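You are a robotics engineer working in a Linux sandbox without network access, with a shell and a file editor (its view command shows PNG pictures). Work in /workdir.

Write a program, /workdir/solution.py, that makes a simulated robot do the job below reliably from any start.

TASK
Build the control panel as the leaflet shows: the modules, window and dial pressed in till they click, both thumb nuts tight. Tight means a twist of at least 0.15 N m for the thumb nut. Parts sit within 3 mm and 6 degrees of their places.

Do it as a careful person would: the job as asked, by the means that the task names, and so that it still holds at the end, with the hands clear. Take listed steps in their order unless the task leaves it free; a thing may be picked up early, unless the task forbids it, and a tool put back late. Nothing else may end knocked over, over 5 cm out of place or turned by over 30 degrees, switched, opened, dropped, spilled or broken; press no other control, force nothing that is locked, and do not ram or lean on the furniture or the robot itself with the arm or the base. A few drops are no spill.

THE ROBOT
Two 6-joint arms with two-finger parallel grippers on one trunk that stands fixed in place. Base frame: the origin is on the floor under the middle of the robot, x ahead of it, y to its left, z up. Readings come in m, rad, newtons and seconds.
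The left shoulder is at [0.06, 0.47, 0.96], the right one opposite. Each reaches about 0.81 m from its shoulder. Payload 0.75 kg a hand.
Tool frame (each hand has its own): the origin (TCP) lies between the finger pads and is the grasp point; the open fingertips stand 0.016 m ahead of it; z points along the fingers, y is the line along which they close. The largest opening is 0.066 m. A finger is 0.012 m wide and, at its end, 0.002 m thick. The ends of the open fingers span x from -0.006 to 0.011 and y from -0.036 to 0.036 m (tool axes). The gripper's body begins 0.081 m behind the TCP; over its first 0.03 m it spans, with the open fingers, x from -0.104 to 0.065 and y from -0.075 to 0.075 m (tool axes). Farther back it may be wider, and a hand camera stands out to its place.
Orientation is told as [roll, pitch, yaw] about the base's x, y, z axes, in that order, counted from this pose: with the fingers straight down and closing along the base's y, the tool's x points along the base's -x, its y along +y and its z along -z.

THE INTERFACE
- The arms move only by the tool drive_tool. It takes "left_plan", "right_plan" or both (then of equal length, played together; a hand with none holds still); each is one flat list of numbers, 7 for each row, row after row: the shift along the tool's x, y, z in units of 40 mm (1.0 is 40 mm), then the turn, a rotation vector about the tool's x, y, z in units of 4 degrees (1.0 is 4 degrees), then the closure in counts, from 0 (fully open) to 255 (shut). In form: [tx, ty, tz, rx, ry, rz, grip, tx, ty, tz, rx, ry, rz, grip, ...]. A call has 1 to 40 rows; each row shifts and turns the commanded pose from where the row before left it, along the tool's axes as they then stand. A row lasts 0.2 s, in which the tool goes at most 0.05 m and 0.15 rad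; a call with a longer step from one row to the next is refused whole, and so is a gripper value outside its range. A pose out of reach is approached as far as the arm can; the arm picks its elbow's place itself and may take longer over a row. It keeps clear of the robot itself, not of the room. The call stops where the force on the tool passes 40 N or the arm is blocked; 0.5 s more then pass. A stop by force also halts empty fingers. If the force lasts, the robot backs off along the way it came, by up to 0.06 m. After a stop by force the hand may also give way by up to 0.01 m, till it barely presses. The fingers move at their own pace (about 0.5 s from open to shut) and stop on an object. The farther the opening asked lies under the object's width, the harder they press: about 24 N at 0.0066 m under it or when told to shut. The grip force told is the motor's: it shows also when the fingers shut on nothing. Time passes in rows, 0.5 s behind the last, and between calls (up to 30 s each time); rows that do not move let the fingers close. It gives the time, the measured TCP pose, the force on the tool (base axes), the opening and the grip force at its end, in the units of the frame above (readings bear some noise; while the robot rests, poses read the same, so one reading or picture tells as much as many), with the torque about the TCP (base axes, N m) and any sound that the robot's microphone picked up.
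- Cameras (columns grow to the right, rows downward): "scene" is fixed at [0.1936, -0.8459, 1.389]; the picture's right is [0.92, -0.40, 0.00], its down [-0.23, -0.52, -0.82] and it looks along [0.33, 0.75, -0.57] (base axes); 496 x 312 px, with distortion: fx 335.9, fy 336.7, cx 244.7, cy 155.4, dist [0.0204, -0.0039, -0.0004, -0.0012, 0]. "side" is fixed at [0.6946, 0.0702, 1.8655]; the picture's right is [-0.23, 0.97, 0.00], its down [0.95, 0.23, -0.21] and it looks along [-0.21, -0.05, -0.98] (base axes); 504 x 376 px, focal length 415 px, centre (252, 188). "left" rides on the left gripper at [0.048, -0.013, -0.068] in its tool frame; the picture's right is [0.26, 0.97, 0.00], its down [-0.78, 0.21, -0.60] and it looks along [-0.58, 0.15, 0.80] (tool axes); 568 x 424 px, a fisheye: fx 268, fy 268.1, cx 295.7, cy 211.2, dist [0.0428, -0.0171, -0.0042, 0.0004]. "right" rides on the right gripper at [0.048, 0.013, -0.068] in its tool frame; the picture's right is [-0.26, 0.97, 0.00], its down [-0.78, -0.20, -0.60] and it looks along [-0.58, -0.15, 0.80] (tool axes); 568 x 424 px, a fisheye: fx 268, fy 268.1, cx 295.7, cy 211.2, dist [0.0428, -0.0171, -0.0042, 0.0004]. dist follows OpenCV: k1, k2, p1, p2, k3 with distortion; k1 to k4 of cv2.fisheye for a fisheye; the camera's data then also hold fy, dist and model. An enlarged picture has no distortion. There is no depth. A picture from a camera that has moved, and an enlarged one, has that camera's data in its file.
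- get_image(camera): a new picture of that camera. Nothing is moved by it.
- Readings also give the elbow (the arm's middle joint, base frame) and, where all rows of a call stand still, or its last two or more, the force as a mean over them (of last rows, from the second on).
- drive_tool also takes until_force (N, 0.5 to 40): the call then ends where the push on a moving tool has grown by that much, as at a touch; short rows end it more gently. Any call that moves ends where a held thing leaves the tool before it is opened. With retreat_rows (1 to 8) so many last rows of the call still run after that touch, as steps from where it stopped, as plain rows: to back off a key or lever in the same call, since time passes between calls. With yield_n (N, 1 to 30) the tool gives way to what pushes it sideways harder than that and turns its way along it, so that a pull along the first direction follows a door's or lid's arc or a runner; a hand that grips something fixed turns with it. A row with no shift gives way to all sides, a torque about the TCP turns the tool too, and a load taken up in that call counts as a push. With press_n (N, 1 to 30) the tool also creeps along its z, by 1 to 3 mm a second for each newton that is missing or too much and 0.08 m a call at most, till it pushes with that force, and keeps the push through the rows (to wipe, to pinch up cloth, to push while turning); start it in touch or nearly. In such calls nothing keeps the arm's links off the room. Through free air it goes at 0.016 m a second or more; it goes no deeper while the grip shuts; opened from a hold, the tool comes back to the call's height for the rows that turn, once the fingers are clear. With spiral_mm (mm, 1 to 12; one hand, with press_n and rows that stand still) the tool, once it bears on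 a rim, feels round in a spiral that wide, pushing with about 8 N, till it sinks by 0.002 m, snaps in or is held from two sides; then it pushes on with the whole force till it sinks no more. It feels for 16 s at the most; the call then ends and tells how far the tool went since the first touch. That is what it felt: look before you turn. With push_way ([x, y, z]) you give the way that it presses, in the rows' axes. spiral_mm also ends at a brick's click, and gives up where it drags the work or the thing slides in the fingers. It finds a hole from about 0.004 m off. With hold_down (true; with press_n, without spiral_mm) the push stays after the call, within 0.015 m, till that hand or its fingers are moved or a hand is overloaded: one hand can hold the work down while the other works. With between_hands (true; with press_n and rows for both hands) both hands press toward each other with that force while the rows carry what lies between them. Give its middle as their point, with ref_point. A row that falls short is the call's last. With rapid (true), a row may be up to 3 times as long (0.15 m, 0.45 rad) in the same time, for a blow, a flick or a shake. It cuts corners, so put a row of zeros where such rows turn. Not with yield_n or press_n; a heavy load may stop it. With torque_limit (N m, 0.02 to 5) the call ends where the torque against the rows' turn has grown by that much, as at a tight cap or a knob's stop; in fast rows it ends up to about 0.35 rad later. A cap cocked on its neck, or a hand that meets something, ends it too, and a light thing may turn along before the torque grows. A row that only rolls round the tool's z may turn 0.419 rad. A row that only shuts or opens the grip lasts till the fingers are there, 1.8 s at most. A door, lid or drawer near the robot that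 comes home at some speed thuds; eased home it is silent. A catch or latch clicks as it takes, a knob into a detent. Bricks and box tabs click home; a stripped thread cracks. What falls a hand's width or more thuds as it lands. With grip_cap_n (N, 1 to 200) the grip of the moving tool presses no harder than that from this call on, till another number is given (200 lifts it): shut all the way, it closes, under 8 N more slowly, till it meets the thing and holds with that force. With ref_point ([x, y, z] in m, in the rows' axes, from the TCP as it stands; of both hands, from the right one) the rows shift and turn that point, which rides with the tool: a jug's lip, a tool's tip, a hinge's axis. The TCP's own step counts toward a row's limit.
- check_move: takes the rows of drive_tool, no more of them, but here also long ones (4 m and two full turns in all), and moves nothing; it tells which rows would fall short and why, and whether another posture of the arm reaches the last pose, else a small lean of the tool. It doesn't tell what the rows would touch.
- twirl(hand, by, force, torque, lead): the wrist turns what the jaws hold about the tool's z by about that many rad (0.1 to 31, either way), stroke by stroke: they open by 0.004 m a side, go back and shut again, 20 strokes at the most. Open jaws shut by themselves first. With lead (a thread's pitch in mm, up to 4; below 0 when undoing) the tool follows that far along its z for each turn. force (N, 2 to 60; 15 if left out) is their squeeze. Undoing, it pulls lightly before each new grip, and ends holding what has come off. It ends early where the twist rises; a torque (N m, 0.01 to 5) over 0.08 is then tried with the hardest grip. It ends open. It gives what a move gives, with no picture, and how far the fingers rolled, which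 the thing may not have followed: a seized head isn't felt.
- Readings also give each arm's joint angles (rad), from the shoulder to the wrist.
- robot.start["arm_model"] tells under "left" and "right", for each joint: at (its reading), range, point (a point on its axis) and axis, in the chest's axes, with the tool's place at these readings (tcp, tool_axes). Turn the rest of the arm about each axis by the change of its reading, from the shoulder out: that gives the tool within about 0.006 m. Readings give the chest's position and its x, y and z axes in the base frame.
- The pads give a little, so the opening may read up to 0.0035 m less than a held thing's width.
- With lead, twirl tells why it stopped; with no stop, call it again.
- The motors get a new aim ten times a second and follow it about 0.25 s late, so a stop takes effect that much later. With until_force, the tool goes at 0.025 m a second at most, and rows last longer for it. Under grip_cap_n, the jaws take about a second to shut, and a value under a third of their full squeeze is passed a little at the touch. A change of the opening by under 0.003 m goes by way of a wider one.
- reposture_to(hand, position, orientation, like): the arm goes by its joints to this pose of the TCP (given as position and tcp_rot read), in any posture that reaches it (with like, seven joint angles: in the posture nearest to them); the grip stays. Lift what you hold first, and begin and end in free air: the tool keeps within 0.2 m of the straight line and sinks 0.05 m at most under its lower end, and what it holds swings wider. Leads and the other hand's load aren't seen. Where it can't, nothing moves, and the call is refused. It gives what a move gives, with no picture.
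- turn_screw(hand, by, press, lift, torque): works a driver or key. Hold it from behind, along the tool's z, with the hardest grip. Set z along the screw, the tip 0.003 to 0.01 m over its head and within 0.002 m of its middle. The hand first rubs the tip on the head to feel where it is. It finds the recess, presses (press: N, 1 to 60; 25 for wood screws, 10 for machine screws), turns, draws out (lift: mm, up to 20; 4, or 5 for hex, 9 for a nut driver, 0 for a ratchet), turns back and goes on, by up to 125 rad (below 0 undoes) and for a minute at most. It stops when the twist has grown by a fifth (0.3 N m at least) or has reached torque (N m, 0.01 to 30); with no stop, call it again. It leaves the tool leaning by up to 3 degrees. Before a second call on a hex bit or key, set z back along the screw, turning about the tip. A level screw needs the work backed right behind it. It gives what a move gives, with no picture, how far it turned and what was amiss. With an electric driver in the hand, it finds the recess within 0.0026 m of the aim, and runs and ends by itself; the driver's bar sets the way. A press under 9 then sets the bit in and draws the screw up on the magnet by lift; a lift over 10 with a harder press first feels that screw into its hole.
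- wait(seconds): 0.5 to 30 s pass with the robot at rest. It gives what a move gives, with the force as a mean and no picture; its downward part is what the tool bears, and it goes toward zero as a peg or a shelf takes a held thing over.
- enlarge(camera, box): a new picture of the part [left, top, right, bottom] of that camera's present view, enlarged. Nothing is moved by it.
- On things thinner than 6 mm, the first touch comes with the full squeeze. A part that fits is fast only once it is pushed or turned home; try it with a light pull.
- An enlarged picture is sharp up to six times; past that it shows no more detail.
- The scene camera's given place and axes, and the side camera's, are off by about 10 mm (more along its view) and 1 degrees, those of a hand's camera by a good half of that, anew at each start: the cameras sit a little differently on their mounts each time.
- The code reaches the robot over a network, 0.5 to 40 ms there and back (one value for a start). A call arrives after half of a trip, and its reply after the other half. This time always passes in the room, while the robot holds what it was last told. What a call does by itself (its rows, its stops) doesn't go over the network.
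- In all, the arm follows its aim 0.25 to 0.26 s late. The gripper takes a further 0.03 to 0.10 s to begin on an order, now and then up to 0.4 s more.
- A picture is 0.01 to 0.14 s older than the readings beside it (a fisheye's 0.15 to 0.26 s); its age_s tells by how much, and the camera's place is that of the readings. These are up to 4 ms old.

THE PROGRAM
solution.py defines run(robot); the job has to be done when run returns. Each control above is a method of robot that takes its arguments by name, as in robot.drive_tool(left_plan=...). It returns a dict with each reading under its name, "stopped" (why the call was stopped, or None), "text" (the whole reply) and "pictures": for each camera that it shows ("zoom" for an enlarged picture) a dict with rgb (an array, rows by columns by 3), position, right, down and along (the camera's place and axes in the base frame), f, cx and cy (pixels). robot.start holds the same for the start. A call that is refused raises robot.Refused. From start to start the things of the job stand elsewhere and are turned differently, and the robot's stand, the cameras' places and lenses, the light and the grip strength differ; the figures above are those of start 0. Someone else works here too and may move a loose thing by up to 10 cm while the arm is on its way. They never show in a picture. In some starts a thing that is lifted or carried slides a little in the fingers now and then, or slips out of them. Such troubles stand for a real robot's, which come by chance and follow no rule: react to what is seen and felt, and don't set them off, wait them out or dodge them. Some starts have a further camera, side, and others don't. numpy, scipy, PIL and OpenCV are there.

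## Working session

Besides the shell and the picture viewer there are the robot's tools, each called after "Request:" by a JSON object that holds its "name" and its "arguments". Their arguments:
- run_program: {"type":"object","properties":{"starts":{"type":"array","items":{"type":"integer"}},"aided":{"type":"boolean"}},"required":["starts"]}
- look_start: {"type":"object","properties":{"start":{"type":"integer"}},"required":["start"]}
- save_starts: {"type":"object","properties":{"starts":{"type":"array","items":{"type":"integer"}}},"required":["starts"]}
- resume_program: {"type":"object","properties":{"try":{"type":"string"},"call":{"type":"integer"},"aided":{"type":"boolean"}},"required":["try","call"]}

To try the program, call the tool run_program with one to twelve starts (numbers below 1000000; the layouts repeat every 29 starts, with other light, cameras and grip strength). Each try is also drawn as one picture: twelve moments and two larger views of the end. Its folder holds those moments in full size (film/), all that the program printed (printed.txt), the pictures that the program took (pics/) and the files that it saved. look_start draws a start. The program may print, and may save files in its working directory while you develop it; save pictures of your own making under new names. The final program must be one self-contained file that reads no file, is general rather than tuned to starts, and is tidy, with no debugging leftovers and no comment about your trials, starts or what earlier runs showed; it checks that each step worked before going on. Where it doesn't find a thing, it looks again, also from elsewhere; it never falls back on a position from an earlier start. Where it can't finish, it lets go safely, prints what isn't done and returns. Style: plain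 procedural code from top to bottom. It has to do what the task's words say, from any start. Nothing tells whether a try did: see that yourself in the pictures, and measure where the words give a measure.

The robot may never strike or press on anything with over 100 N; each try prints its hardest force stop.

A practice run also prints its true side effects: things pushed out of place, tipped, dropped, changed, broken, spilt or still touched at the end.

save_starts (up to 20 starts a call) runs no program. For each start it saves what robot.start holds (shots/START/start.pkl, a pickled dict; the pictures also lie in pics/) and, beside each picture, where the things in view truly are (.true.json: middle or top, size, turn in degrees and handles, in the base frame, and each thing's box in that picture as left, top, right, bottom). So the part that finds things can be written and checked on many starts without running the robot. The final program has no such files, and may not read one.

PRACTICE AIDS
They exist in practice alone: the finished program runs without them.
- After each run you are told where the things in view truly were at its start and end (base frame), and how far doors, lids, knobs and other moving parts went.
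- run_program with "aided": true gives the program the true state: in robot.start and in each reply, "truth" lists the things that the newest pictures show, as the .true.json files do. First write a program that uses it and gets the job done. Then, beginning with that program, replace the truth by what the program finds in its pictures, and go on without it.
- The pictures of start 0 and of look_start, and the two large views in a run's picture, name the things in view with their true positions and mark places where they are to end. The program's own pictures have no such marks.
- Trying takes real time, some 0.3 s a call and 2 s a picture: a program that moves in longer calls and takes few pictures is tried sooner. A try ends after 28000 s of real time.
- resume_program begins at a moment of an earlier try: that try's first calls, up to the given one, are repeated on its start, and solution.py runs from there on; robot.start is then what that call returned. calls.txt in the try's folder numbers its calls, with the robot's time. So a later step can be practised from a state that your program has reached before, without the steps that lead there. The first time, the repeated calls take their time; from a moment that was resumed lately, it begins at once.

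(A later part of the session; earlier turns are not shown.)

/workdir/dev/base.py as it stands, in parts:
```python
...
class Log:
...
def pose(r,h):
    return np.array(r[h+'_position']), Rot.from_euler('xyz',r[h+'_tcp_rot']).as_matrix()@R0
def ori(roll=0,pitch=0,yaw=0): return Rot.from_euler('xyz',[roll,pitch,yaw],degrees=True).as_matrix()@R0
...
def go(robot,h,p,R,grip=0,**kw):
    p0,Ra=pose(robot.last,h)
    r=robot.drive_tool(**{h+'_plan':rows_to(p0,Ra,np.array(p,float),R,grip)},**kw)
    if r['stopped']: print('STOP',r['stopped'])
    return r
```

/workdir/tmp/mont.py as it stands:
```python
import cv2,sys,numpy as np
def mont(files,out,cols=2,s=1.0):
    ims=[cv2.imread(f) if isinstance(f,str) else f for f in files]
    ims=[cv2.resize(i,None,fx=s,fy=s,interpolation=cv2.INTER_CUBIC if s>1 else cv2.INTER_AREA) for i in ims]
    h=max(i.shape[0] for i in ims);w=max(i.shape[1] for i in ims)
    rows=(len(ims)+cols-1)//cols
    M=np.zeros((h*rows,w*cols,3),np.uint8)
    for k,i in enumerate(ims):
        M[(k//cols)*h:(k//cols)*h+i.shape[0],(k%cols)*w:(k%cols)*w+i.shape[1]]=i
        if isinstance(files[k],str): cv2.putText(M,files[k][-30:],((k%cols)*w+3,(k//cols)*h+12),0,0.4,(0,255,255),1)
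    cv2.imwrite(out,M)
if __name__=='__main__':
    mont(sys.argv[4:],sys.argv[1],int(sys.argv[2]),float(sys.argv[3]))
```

View /workdir/tmp/a.png

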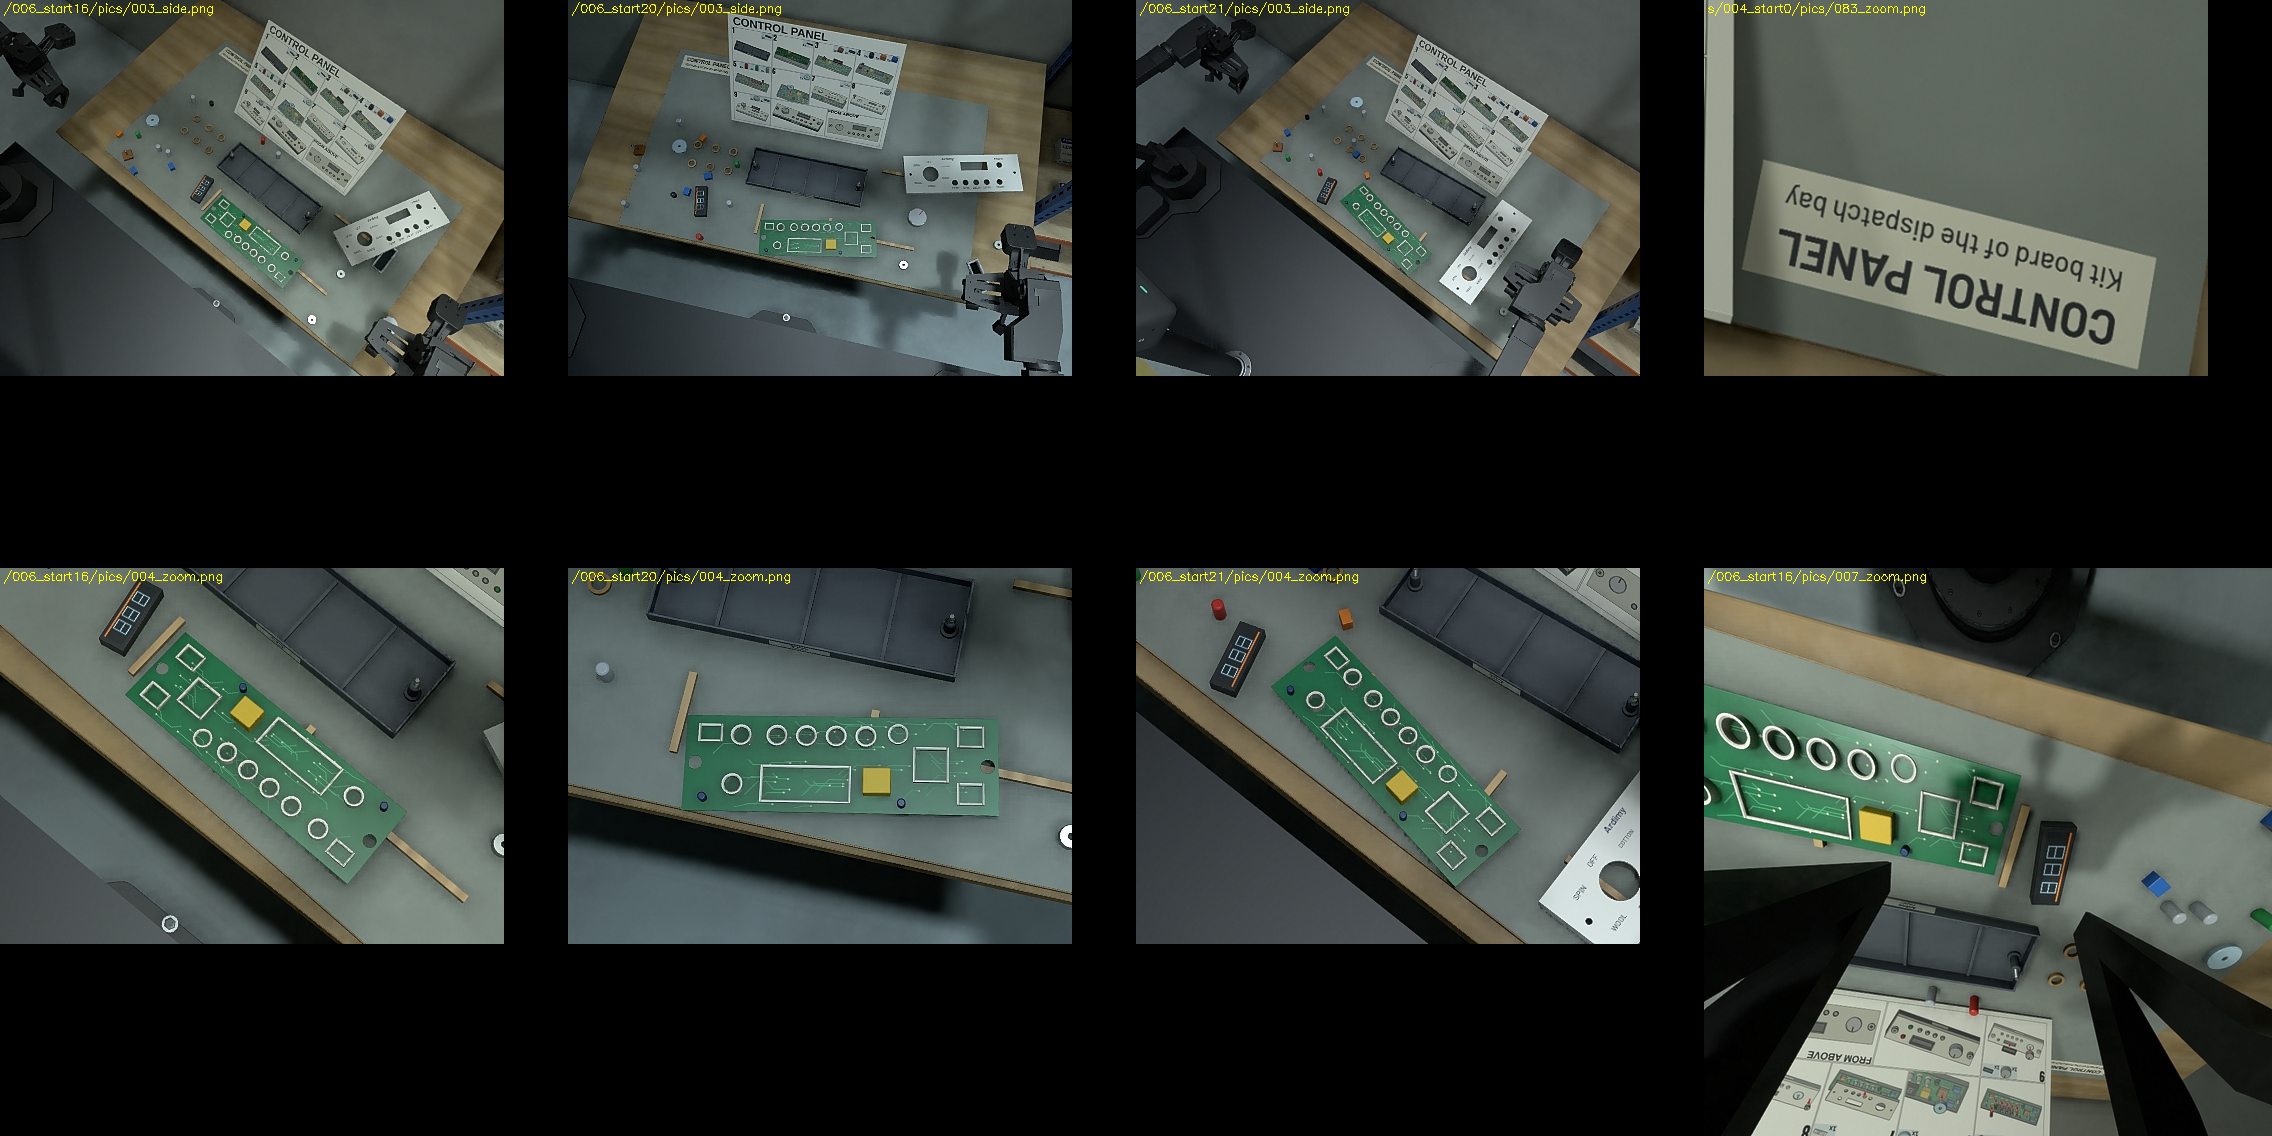

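```bash
cd /workdir; cat >> dev/base.py <<'E'
def camR(p): return np.array([p['right'],p['down'],p['along']]).T
def fish(p,d):
    r=np.hypot(d[0],d[1]); th=np.arctan2(r,d[2]); k=p['dist']
    td=th*(1+k[0]*th**2+k[1]*th**4+k[2]*th**6+k[3]*th**8)
    return np.array([p['cx']+p['f']*td*d[0]/r,p['cy']+p['fy']*td*d[1]/r])
def mount(robot,h):
    p=robot.start['pictures'][h]; t,R=pose(robot.start,h)
    return R.T@(p['position']-t),R.T@camR(p)
def zoom(robot,h,X,half):
    t,R=pose(robot.last,h); c,C=mount(robot,h)
    d=(R@C).T@(np.array(X)-t-R@c); u=fish(robot.start['pictures'][h],d); w=268*np.arctan(half/np.linalg.norm(d))
    u=np.clip(u,[w,w],[568-w,424-w])
    return robot.enlarge(camera=h,box=[float(x) for x in (u[0]-w,u[1]-w,u[0]+w,u[1]+w)])
def aim(robot,h,X,dist,yaw,pitch,off,grip=0):
    "put X at dist from the camera, off degrees from tool z toward the fingers"
    R=ori(pitch=pitch,yaw=yaw); c,C=mount(robot,h); a=np.radians(off)
    p=np.array(X)-R@(c+dist*np.array([-np.sin(a),-c[1]/.048*np.sin(a),np.cos(a)]))
    go(robot,h,p,R,grip)
E
cat > dev/e3.py <<'E'
def run(robot):
    robot=Log(robot)
    T={t['name']:t for t in robot.start['truth']}
    h='right'
    go(robot,'left',[.35,.35,1.0],ori())
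    for X,half in (([.445,-.462,.755],.06),([.535,-.448,.755],.03),([.595,-.435,.76],.045)):
        for yaw,pitch,off,d in ((0,0,8,.17),(-20,-20,35,.2)):
            aim(robot,h,X,d,yaw,pitch,off); zoom(robot,h,X,half)
    for x in (.42,.53,.64):
        X=[x,-.285,.771]; aim(robot,h,X,.2,0,0,14); zoom(robot,h,X,.07)
    X=[.53,-.285,.771]; aim(robot,h,X,.3,80,10,20); zoom(robot,h,X,.18)
    X=[.563,-.17,.77]; aim(robot,h,X,.2,60,-20,35); zoom(robot,h,X,.045)
    aim(robot,h,X,.2,60,0,12); zoom(robot,h,X,.065)
    for y in (-.13,-.06,0.0):
        X=[.428,y,.765]
        aim(robot,h,X,.2,30,0,14); zoom(robot,h,X,.065)
        aim(robot,h,X,.2,30,-15,35); zoom(robot,h,X,.065)
    X=[.428,-.03,.765]; aim(robot,h,X,.3,0,0,16); zoom(robot,h,X,.18)
    X=[.563,-.03,.765]; aim(robot,h,X,.33,0,-10,16); zoom(robot,h,X,.18)
    go(robot,h,[.5,-.36,.87],ori())
    for g in (0,128,200,255):
        go(robot,h,[.5,-.36,.87],ori(),g); robot.get_image(camera=h); zoom(robot,h,np.array(robot.last['right_position'])-[0,0,.005],.045)
    go(robot,h,[.35,-.35,1.0],ori())
    h='left'
    for n,half in (('display module',.06),('selector switch',.04),('red push button',.035),('relay',.035),('coding plug',.035),('light ring',.04),('buzzer',.03)):
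        X=T[n]['centre']
        for yaw,pitch,off,d in ((-10,0,10,.18),(-20,-20,35,.22)):
            aim(robot,h,X,d,yaw,pitch,off); zoom(robot,h,X,half)
    X=[.428,.07,.765]
    aim(robot,h,X,.2,-30,0,14); zoom(robot,h,X,.065)
    aim(robot,h,X,.2,-30,-15,35); zoom(robot,h,X,.065)
    go(robot,'left',[.35,.35,1.0],ori())
    for yaw in (-25,65):
        go(robot,'right',[.45,-.3,1.0],Rot.from_rotvec(np.array([.92,-.4,0])*np.radians(-40)).as_matrix()@ori(yaw=yaw))
        p=robot.start['pictures']['scene']; t,R=pose(robot.last,'right'); d=camR(p).T@(t-.07*R[:,2]-p['position']); u=np.array([p['cx'],p['cy']])+p['f']*d[:2]/d[2]
        robot.enlarge(camera='scene',box=[int(u[0]-95),int(max(0,u[1]-60)),int(u[0]+95),int(u[1]+60)])
E
cat dev/base.py dev/e3.py > solution.py
```

```text
(no output)
```

Request:
{"name": "run_program", "arguments": {"starts": [0], "aided": true}}

```text
start 0: the program ran to its end; ended at 68 s after 92 calls; force stops 0; side effects: none; picture: runs/007_start0/film.png
truly, at the start (base frame, m): panel housing middle [0.563, -0.037, 0.771], turned -90.0 degrees; circuit board middle [0.428, -0.032, 0.767], turned -90.0 degrees; grey push button middle [0.626, 0.17, 0.764], turned -28.0 degrees; grey push button middle [0.544, 0.382, 0.764], turned 131.0 degrees; grey push button middle [0.455, 0.277, 0.764], turned 24.0 degrees; grey push button middle [0.357, -0.049, 0.764], turned 39.0 degrees; green push button middle [0.662, 0.247, 0.764], turned -108.0 degrees; red push button middle [0.516, 0.326, 0.764], turned -27.0 degrees; light ring middle [0.507, 0.437, 0.745], turned -107.0 degrees; fascia middle [0.529, -0.285, 0.764], turned 0.0 degrees; display module middle [0.373, 0.17, 0.758], turned -44.0 degrees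; selector switch middle [0.516, 0.201, 0.767], turned -139.0 degrees; relay middle [0.59, 0.329, 0.757], turned -56.0 degrees; relay middle [0.645, 0.345, 0.757], turned 70.0 degrees; coding plug middle [0.554, 0.434, 0.749], turned -11.0 degrees; buzzer middle [0.41, 0.406, 0.756], turned 9.0 degrees
truly, at the end (base frame, m): panel housing middle [0.563, -0.037, 0.771], turned -90.0 degrees; circuit board middle [0.428, -0.032, 0.767], turned -90.0 degrees; grey push button middle [0.626, 0.17, 0.764], turned -28.0 degrees; grey push button middle [0.544, 0.382, 0.764], turned 131.0 degrees; grey push button middle [0.455, 0.277, 0.764], turned 24.0 degrees; grey push button middle [0.357, -0.049, 0.764], turned 39.0 degrees; green push button middle [0.662, 0.247, 0.764], turned -108.0 degrees; red push button middle [0.516, 0.326, 0.764], turned -27.0 degrees; light ring middle [0.507, 0.437, 0.745], turned -107.0 degrees; fascia middle [0.529, -0.285, 0.764], turned 0.0 degrees; display module middle [0.373, 0.17, 0.758], turned -44.0 degrees; selector switch middle [0.516, 0.201, 0.767], turned -139.0 degrees; relay middle [0.59, 0.329, 0.757], turned -56.0 degrees; relay middle [0.645, 0.345, 0.757], turned 70.0 degrees; coding plug middle [0.554, 0.434, 0.749], turned -11.0 degrees; buzzer middle [0.41, 0.406, 0.756], turned 9.0 degrees
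```

```bash
cd /workdir; cd runs/007_start0/pics; ls | grep png | tr '\n' ' '; python3 /workdir/tmp/mont.py /workdir/tmp/a.png 4 0.9 $(ls *zoom.png | head -12)
```

```text
000_left.png 000_right.png 000_scene.png 000_side.png 003_zoom.png 006_zoom.png 008_zoom.png 010_zoom.png 012_zoom.png 015_zoom.png 017_zoom.png 019_zoom.png 021_zoom.png 024_zoom.png 026_zoom.png 028_zoom.png 030_zoom.png 033_zoom.png 035_zoom.png 037_zoom.png 039_zoom.png 042_zoom.png 044_zoom.png 046_zoom.png 050_right.png 051_zoom.png 053_right.png 054_zoom.png 056_right.png 057_zoom.png 059_right.png 060_zoom.png 064_zoom.png 066_zoom.png 068_zoom.png 070_zoom.png 073_zoom.png 075_zoom.png 077_zoom.png 079_zoom.png 082_zoom.png 084_zoom.png 086_zoom.png 088_zoom.png 090_zoom.png 093_zoom.png 095_zoom.png 097_zoom.png 101_zoom.png 103_zoom.png 
```

View /workdir/tmp/a.png

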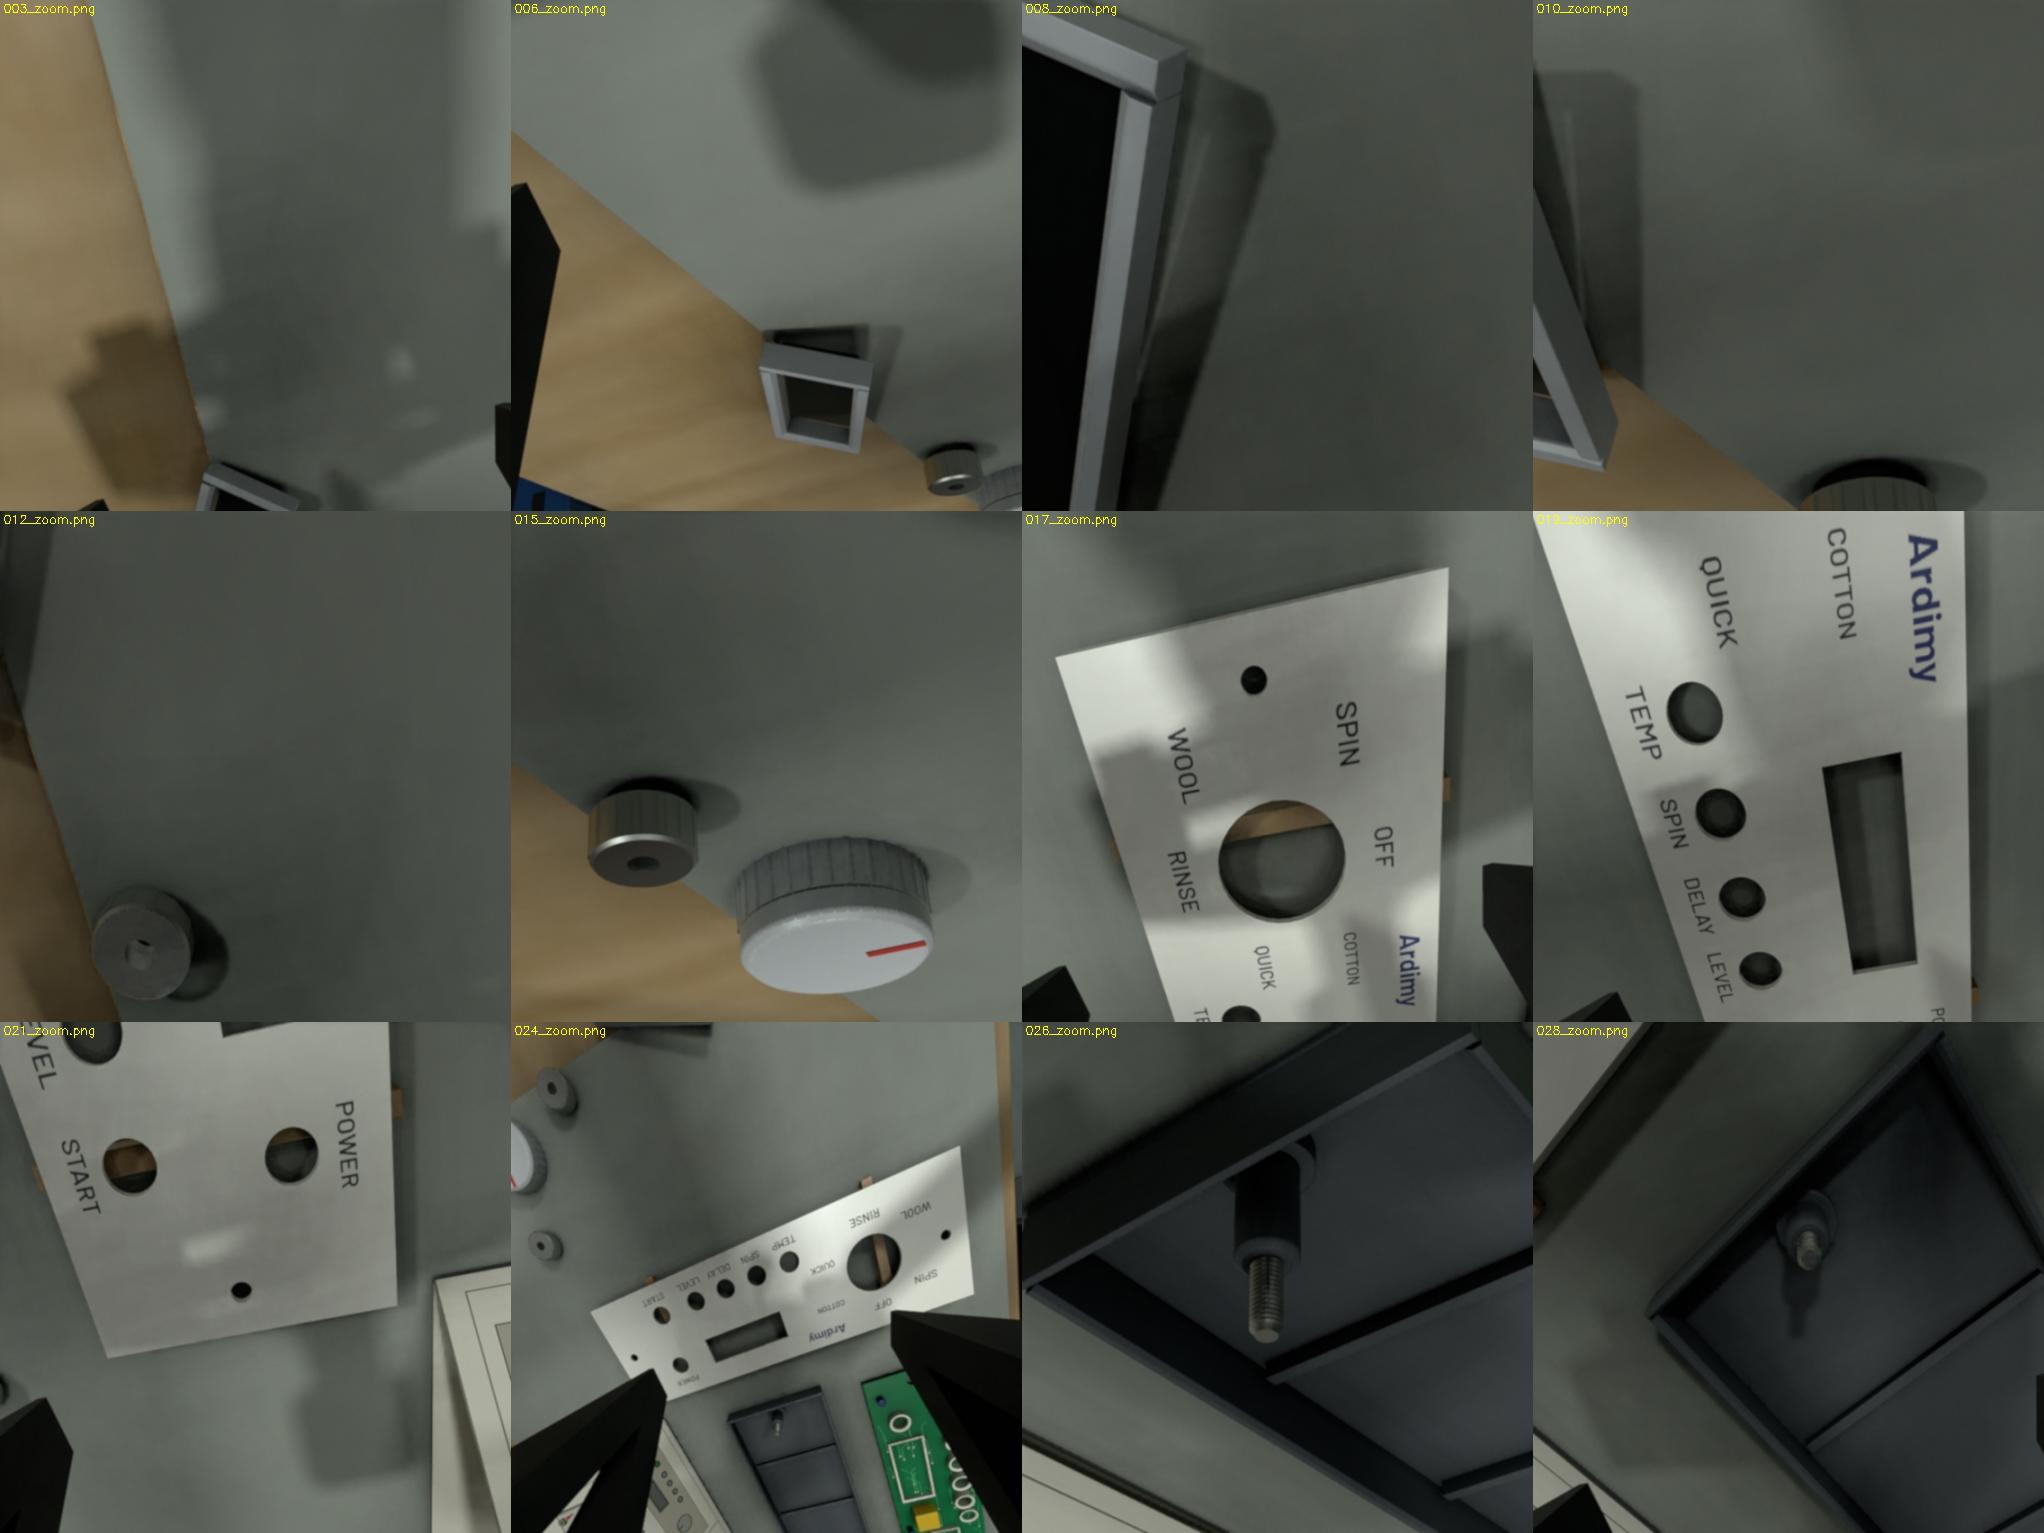

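```bash
cd /workdir/runs/007_start0/pics; python3 /workdir/tmp/mont.py /workdir/tmp/a.png 4 0.85 0{30,33,35,37,44,46,95,97}_zoom.png;  python3 /workdir/tmp/mont.py /workdir/tmp/b.png 5 0.7 0{64,66,68,70,73,75,77,79,82,84,86,88,90,93}_zoom.png; python3 /workdir/tmp/mont.py /workdir/tmp/c.png 4 0.85 05{0,3,6,9}_right.png 054_zoom.png 060_zoom.png 101_zoom.png 103_zoom.png; python3 -c "
import cv2,numpy as np
i=cv2.imread('/workdir/tmp/c.png'); cv2.imwrite('/workdir/tmp/c.png',(255*(i/255.)**.55).astype(np.uint8))"
```

```text
(no output)
```

View /workdir/tmp/a.png

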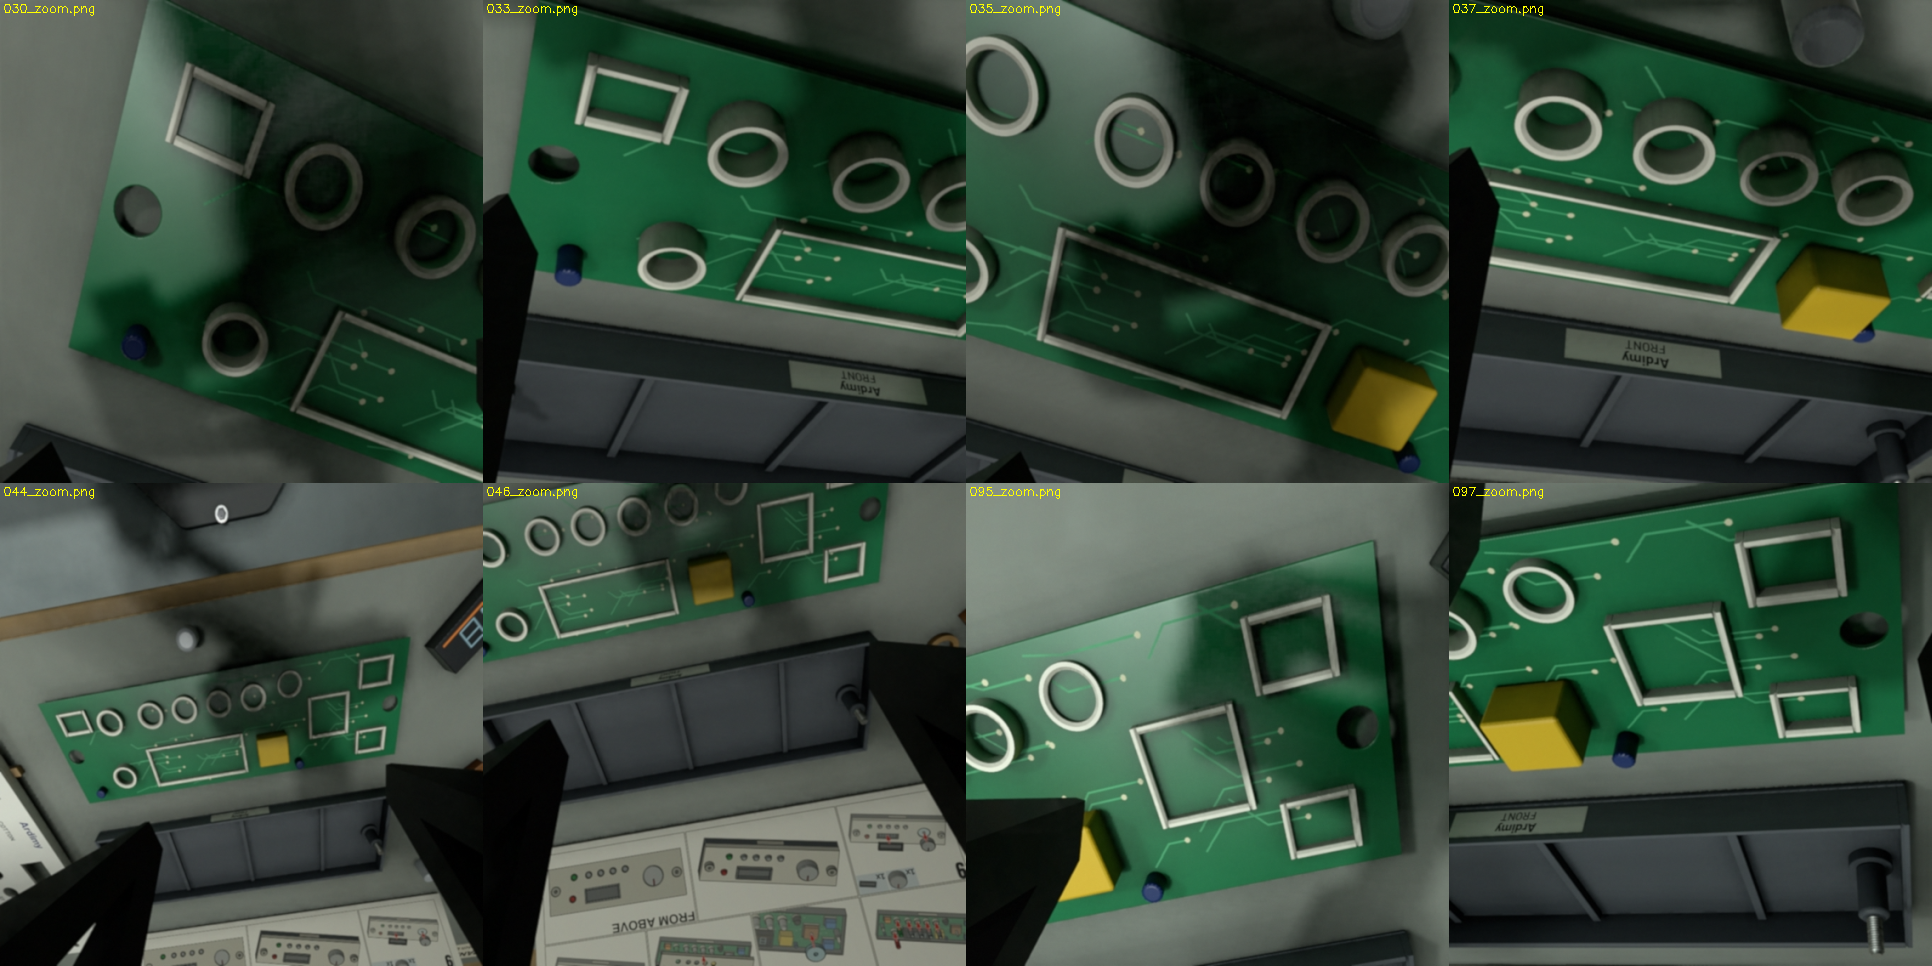

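View /workdir/tmp/b.png

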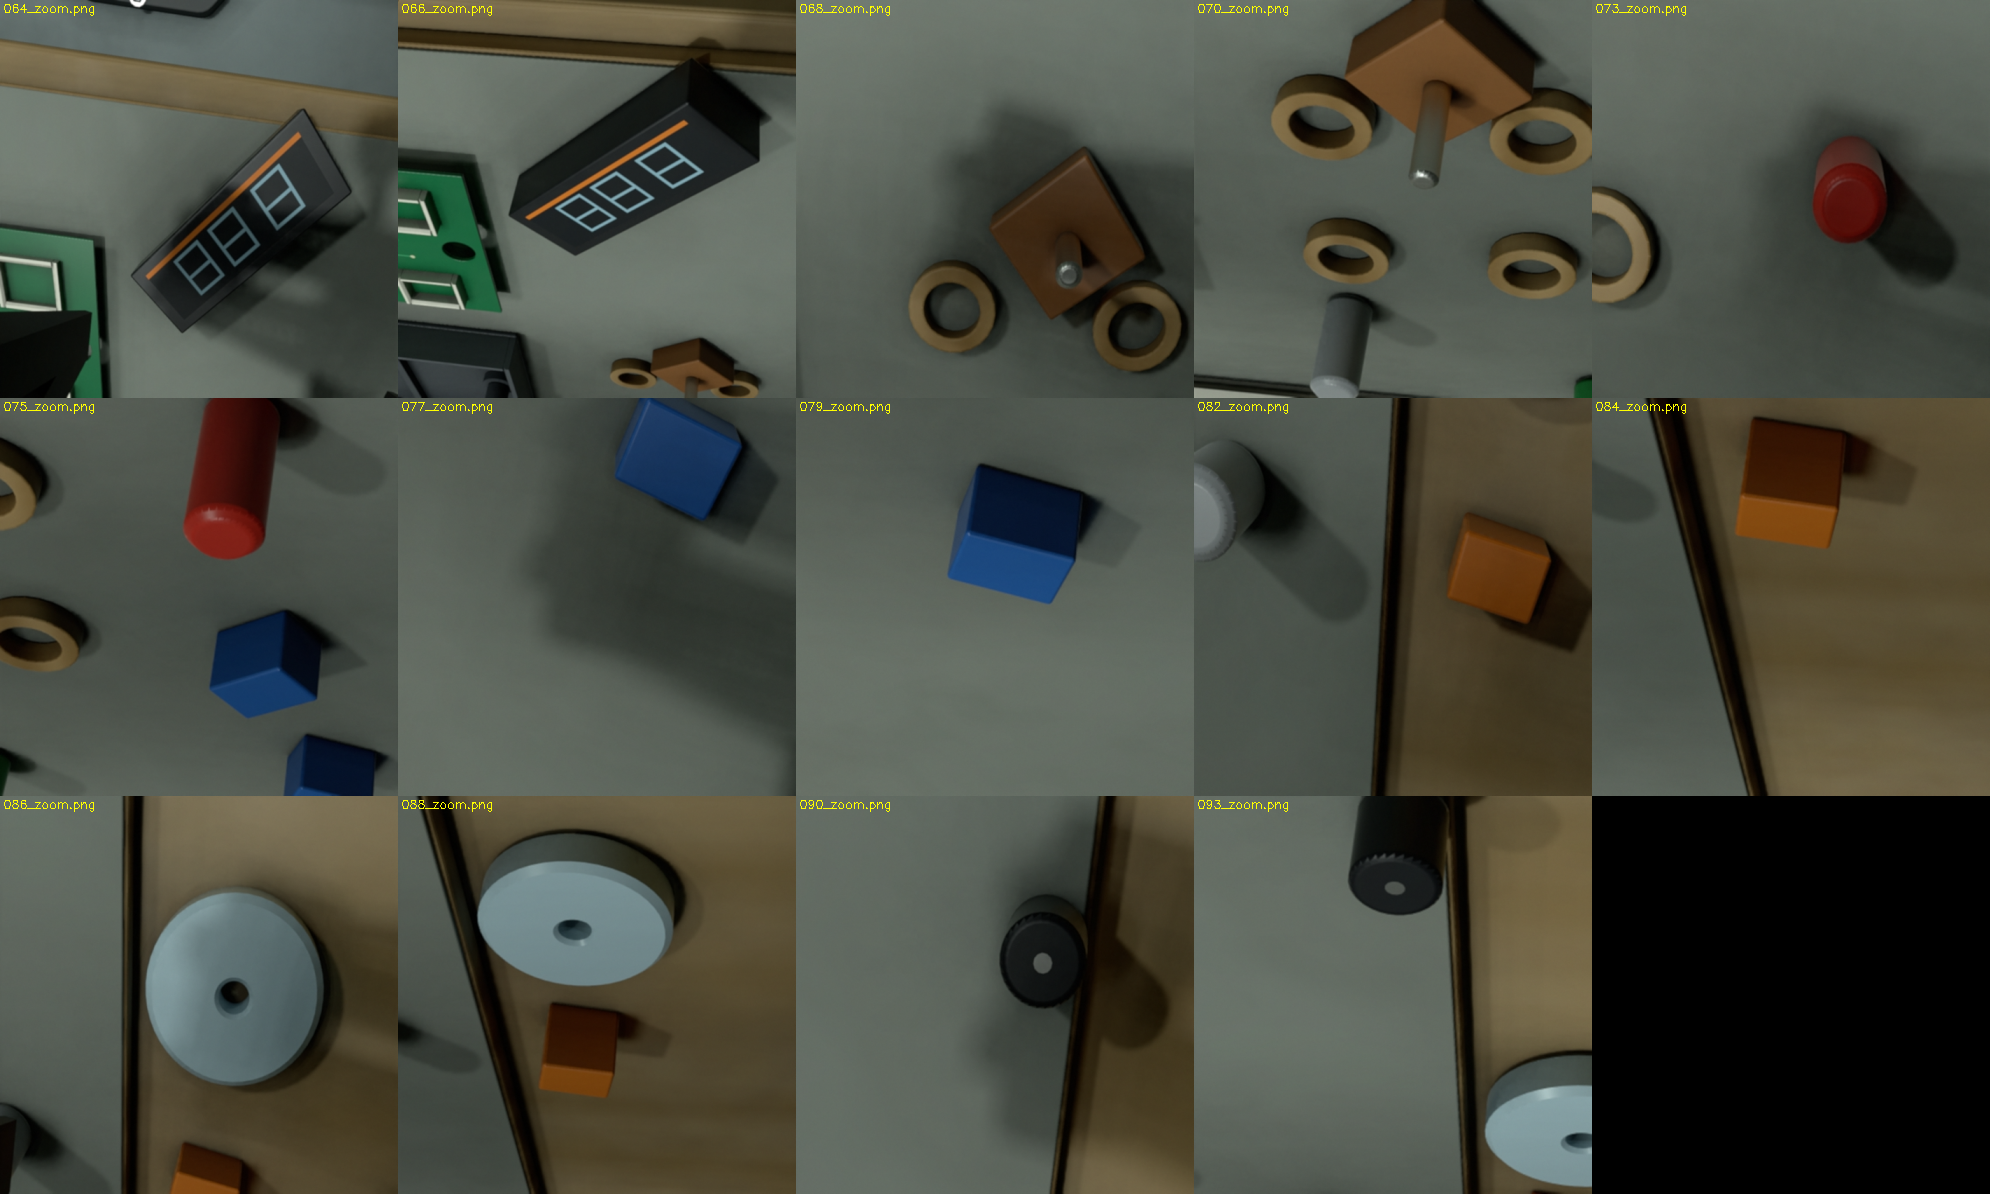

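View /workdir/tmp/c.png

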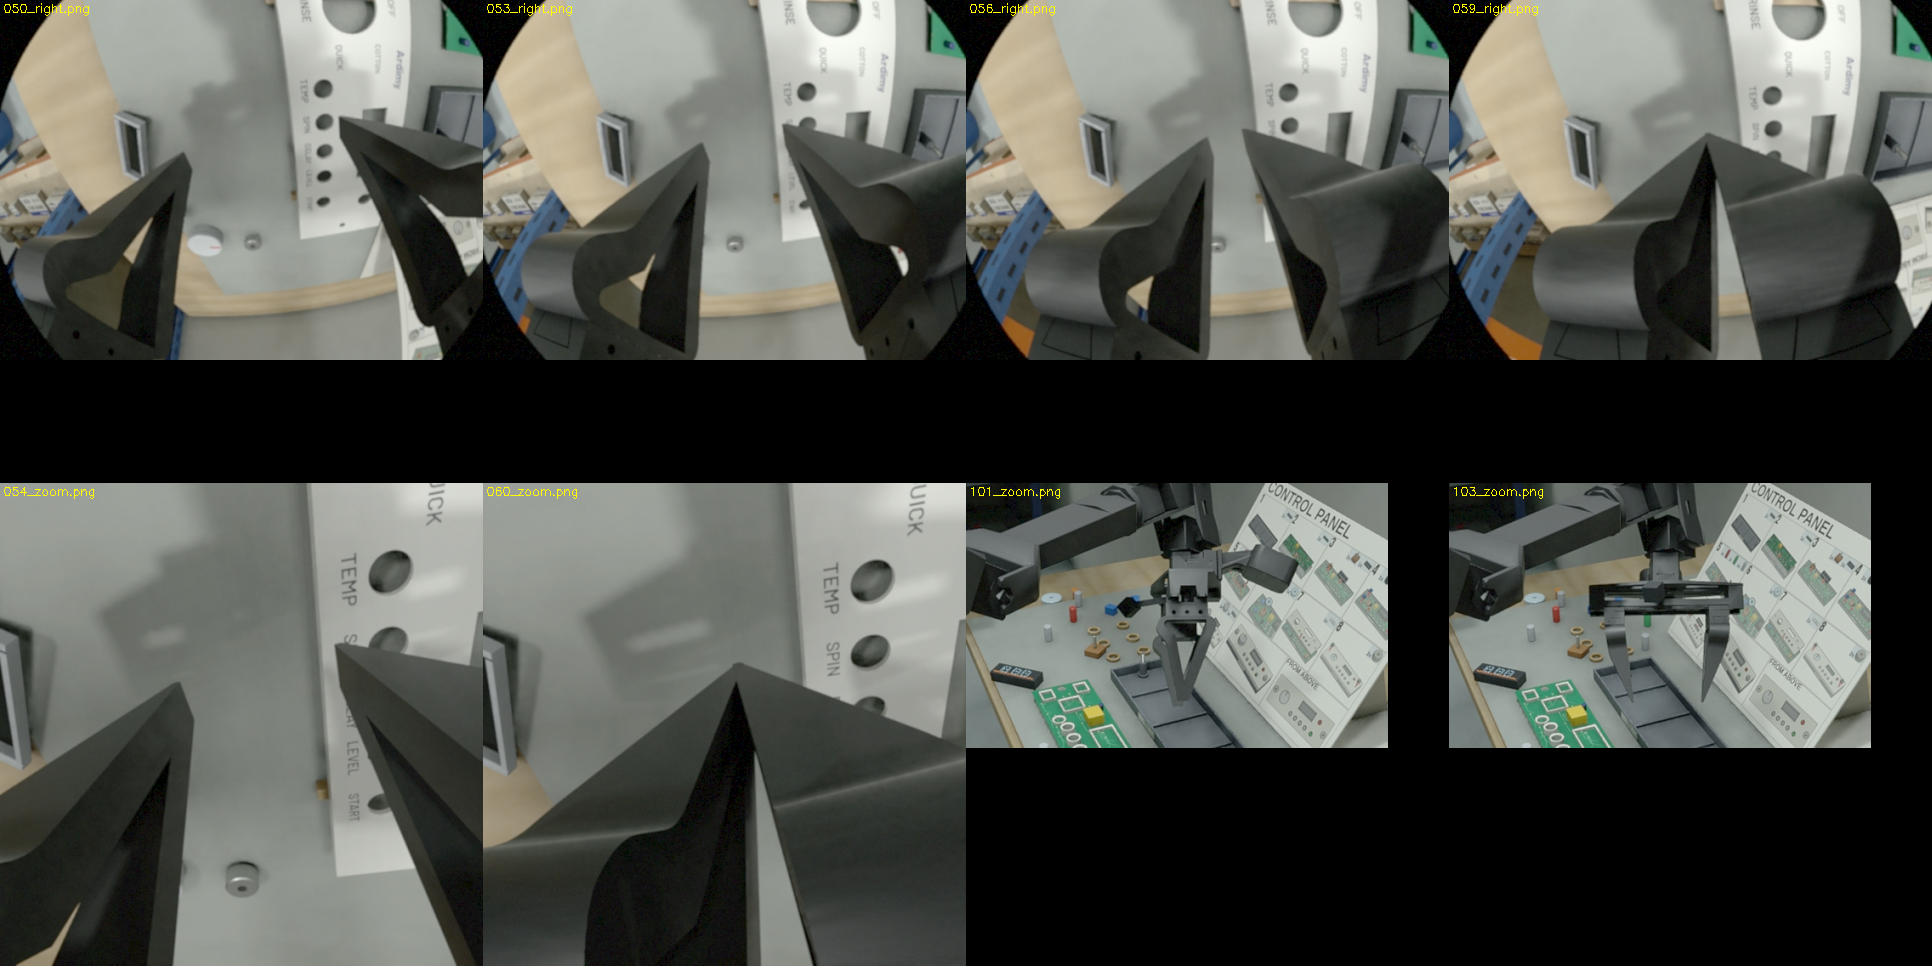

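```bash
cd /workdir
python3 - <<'E'
import cv2,numpy as np
np.set_printoptions(precision=1,suppress=True)
H=cv2.getPerspectiveTransform(np.float32([(163,814),(610,913),(583,1053),(127,946)]),np.float32([(148,-46),(-148,-46),(-148,46),(148,46)]))
P=np.float32([(159,882),(581,979),(190,845),(234,857),(286,869),(328,879),(371,888),(414,898),(461,905),(206,924),(311,947),(415,965),(159,933),(444,1003),(499,958),(566,931),(547,1012)])
print(cv2.perspectiveTransform(P[None],H)[0].round(1).tolist())
H=cv2.getPerspectiveTransform(np.float32([(1126,826),(1262,856),(1141,1272),(998,1236)]),np.float32([(-153,-51),(-153,51),(153,51),(153,-51)]))
P=np.float32([(1187,859),(1074,1232),(1166,928),(1108,1000),(1097,1038),(1085,1076),(1073,1114),(1058,1161),(1121,1185),(1146,1039),(1177,1046),(1149,1144),(1117,1136)])
print(cv2.perspectiveTransform(P[None],H)[0].T)
E
```

```text
[[138.6999969482422, -0.30000001192092896], [-138.1999969482422, 0.20000000298023224], [125.0999984741211, -29.299999237060547], [94.80000305175781, -27.899999618530273], [59.70000076293945, -27.600000381469727], [31.5, -27.299999237060547], [3.0999999046325684, -27.700000762939453], [-25.200000762939453, -27.399999618530273], [-55.400001525878906, -29.700000762939453], [101.5999984741211, 20.0], [31.899999618530273, 19.200000762939453], [-35.20000076293945, 15.399999618530273], [129.89999389648438, 32.900001525878906], [-58.099998474121094, 35.20000076293945], [-85.80000305175781, -1.2000000476837158], [-123.30000305175781, -28.100000381469727], [-121.5999984741211, 25.799999237060547]]
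[[-138.6  137.9  -85.2  -24.7    3.6   31.8   59.6   93.7   99.3   -3.7
    -3.9   67.4   67.3]
 [  -0.9   -1.2   -1.   -25.9  -25.5  -25.7  -25.9  -26.3   20.8    8.2
    30.8   31.4    8.3]]
```

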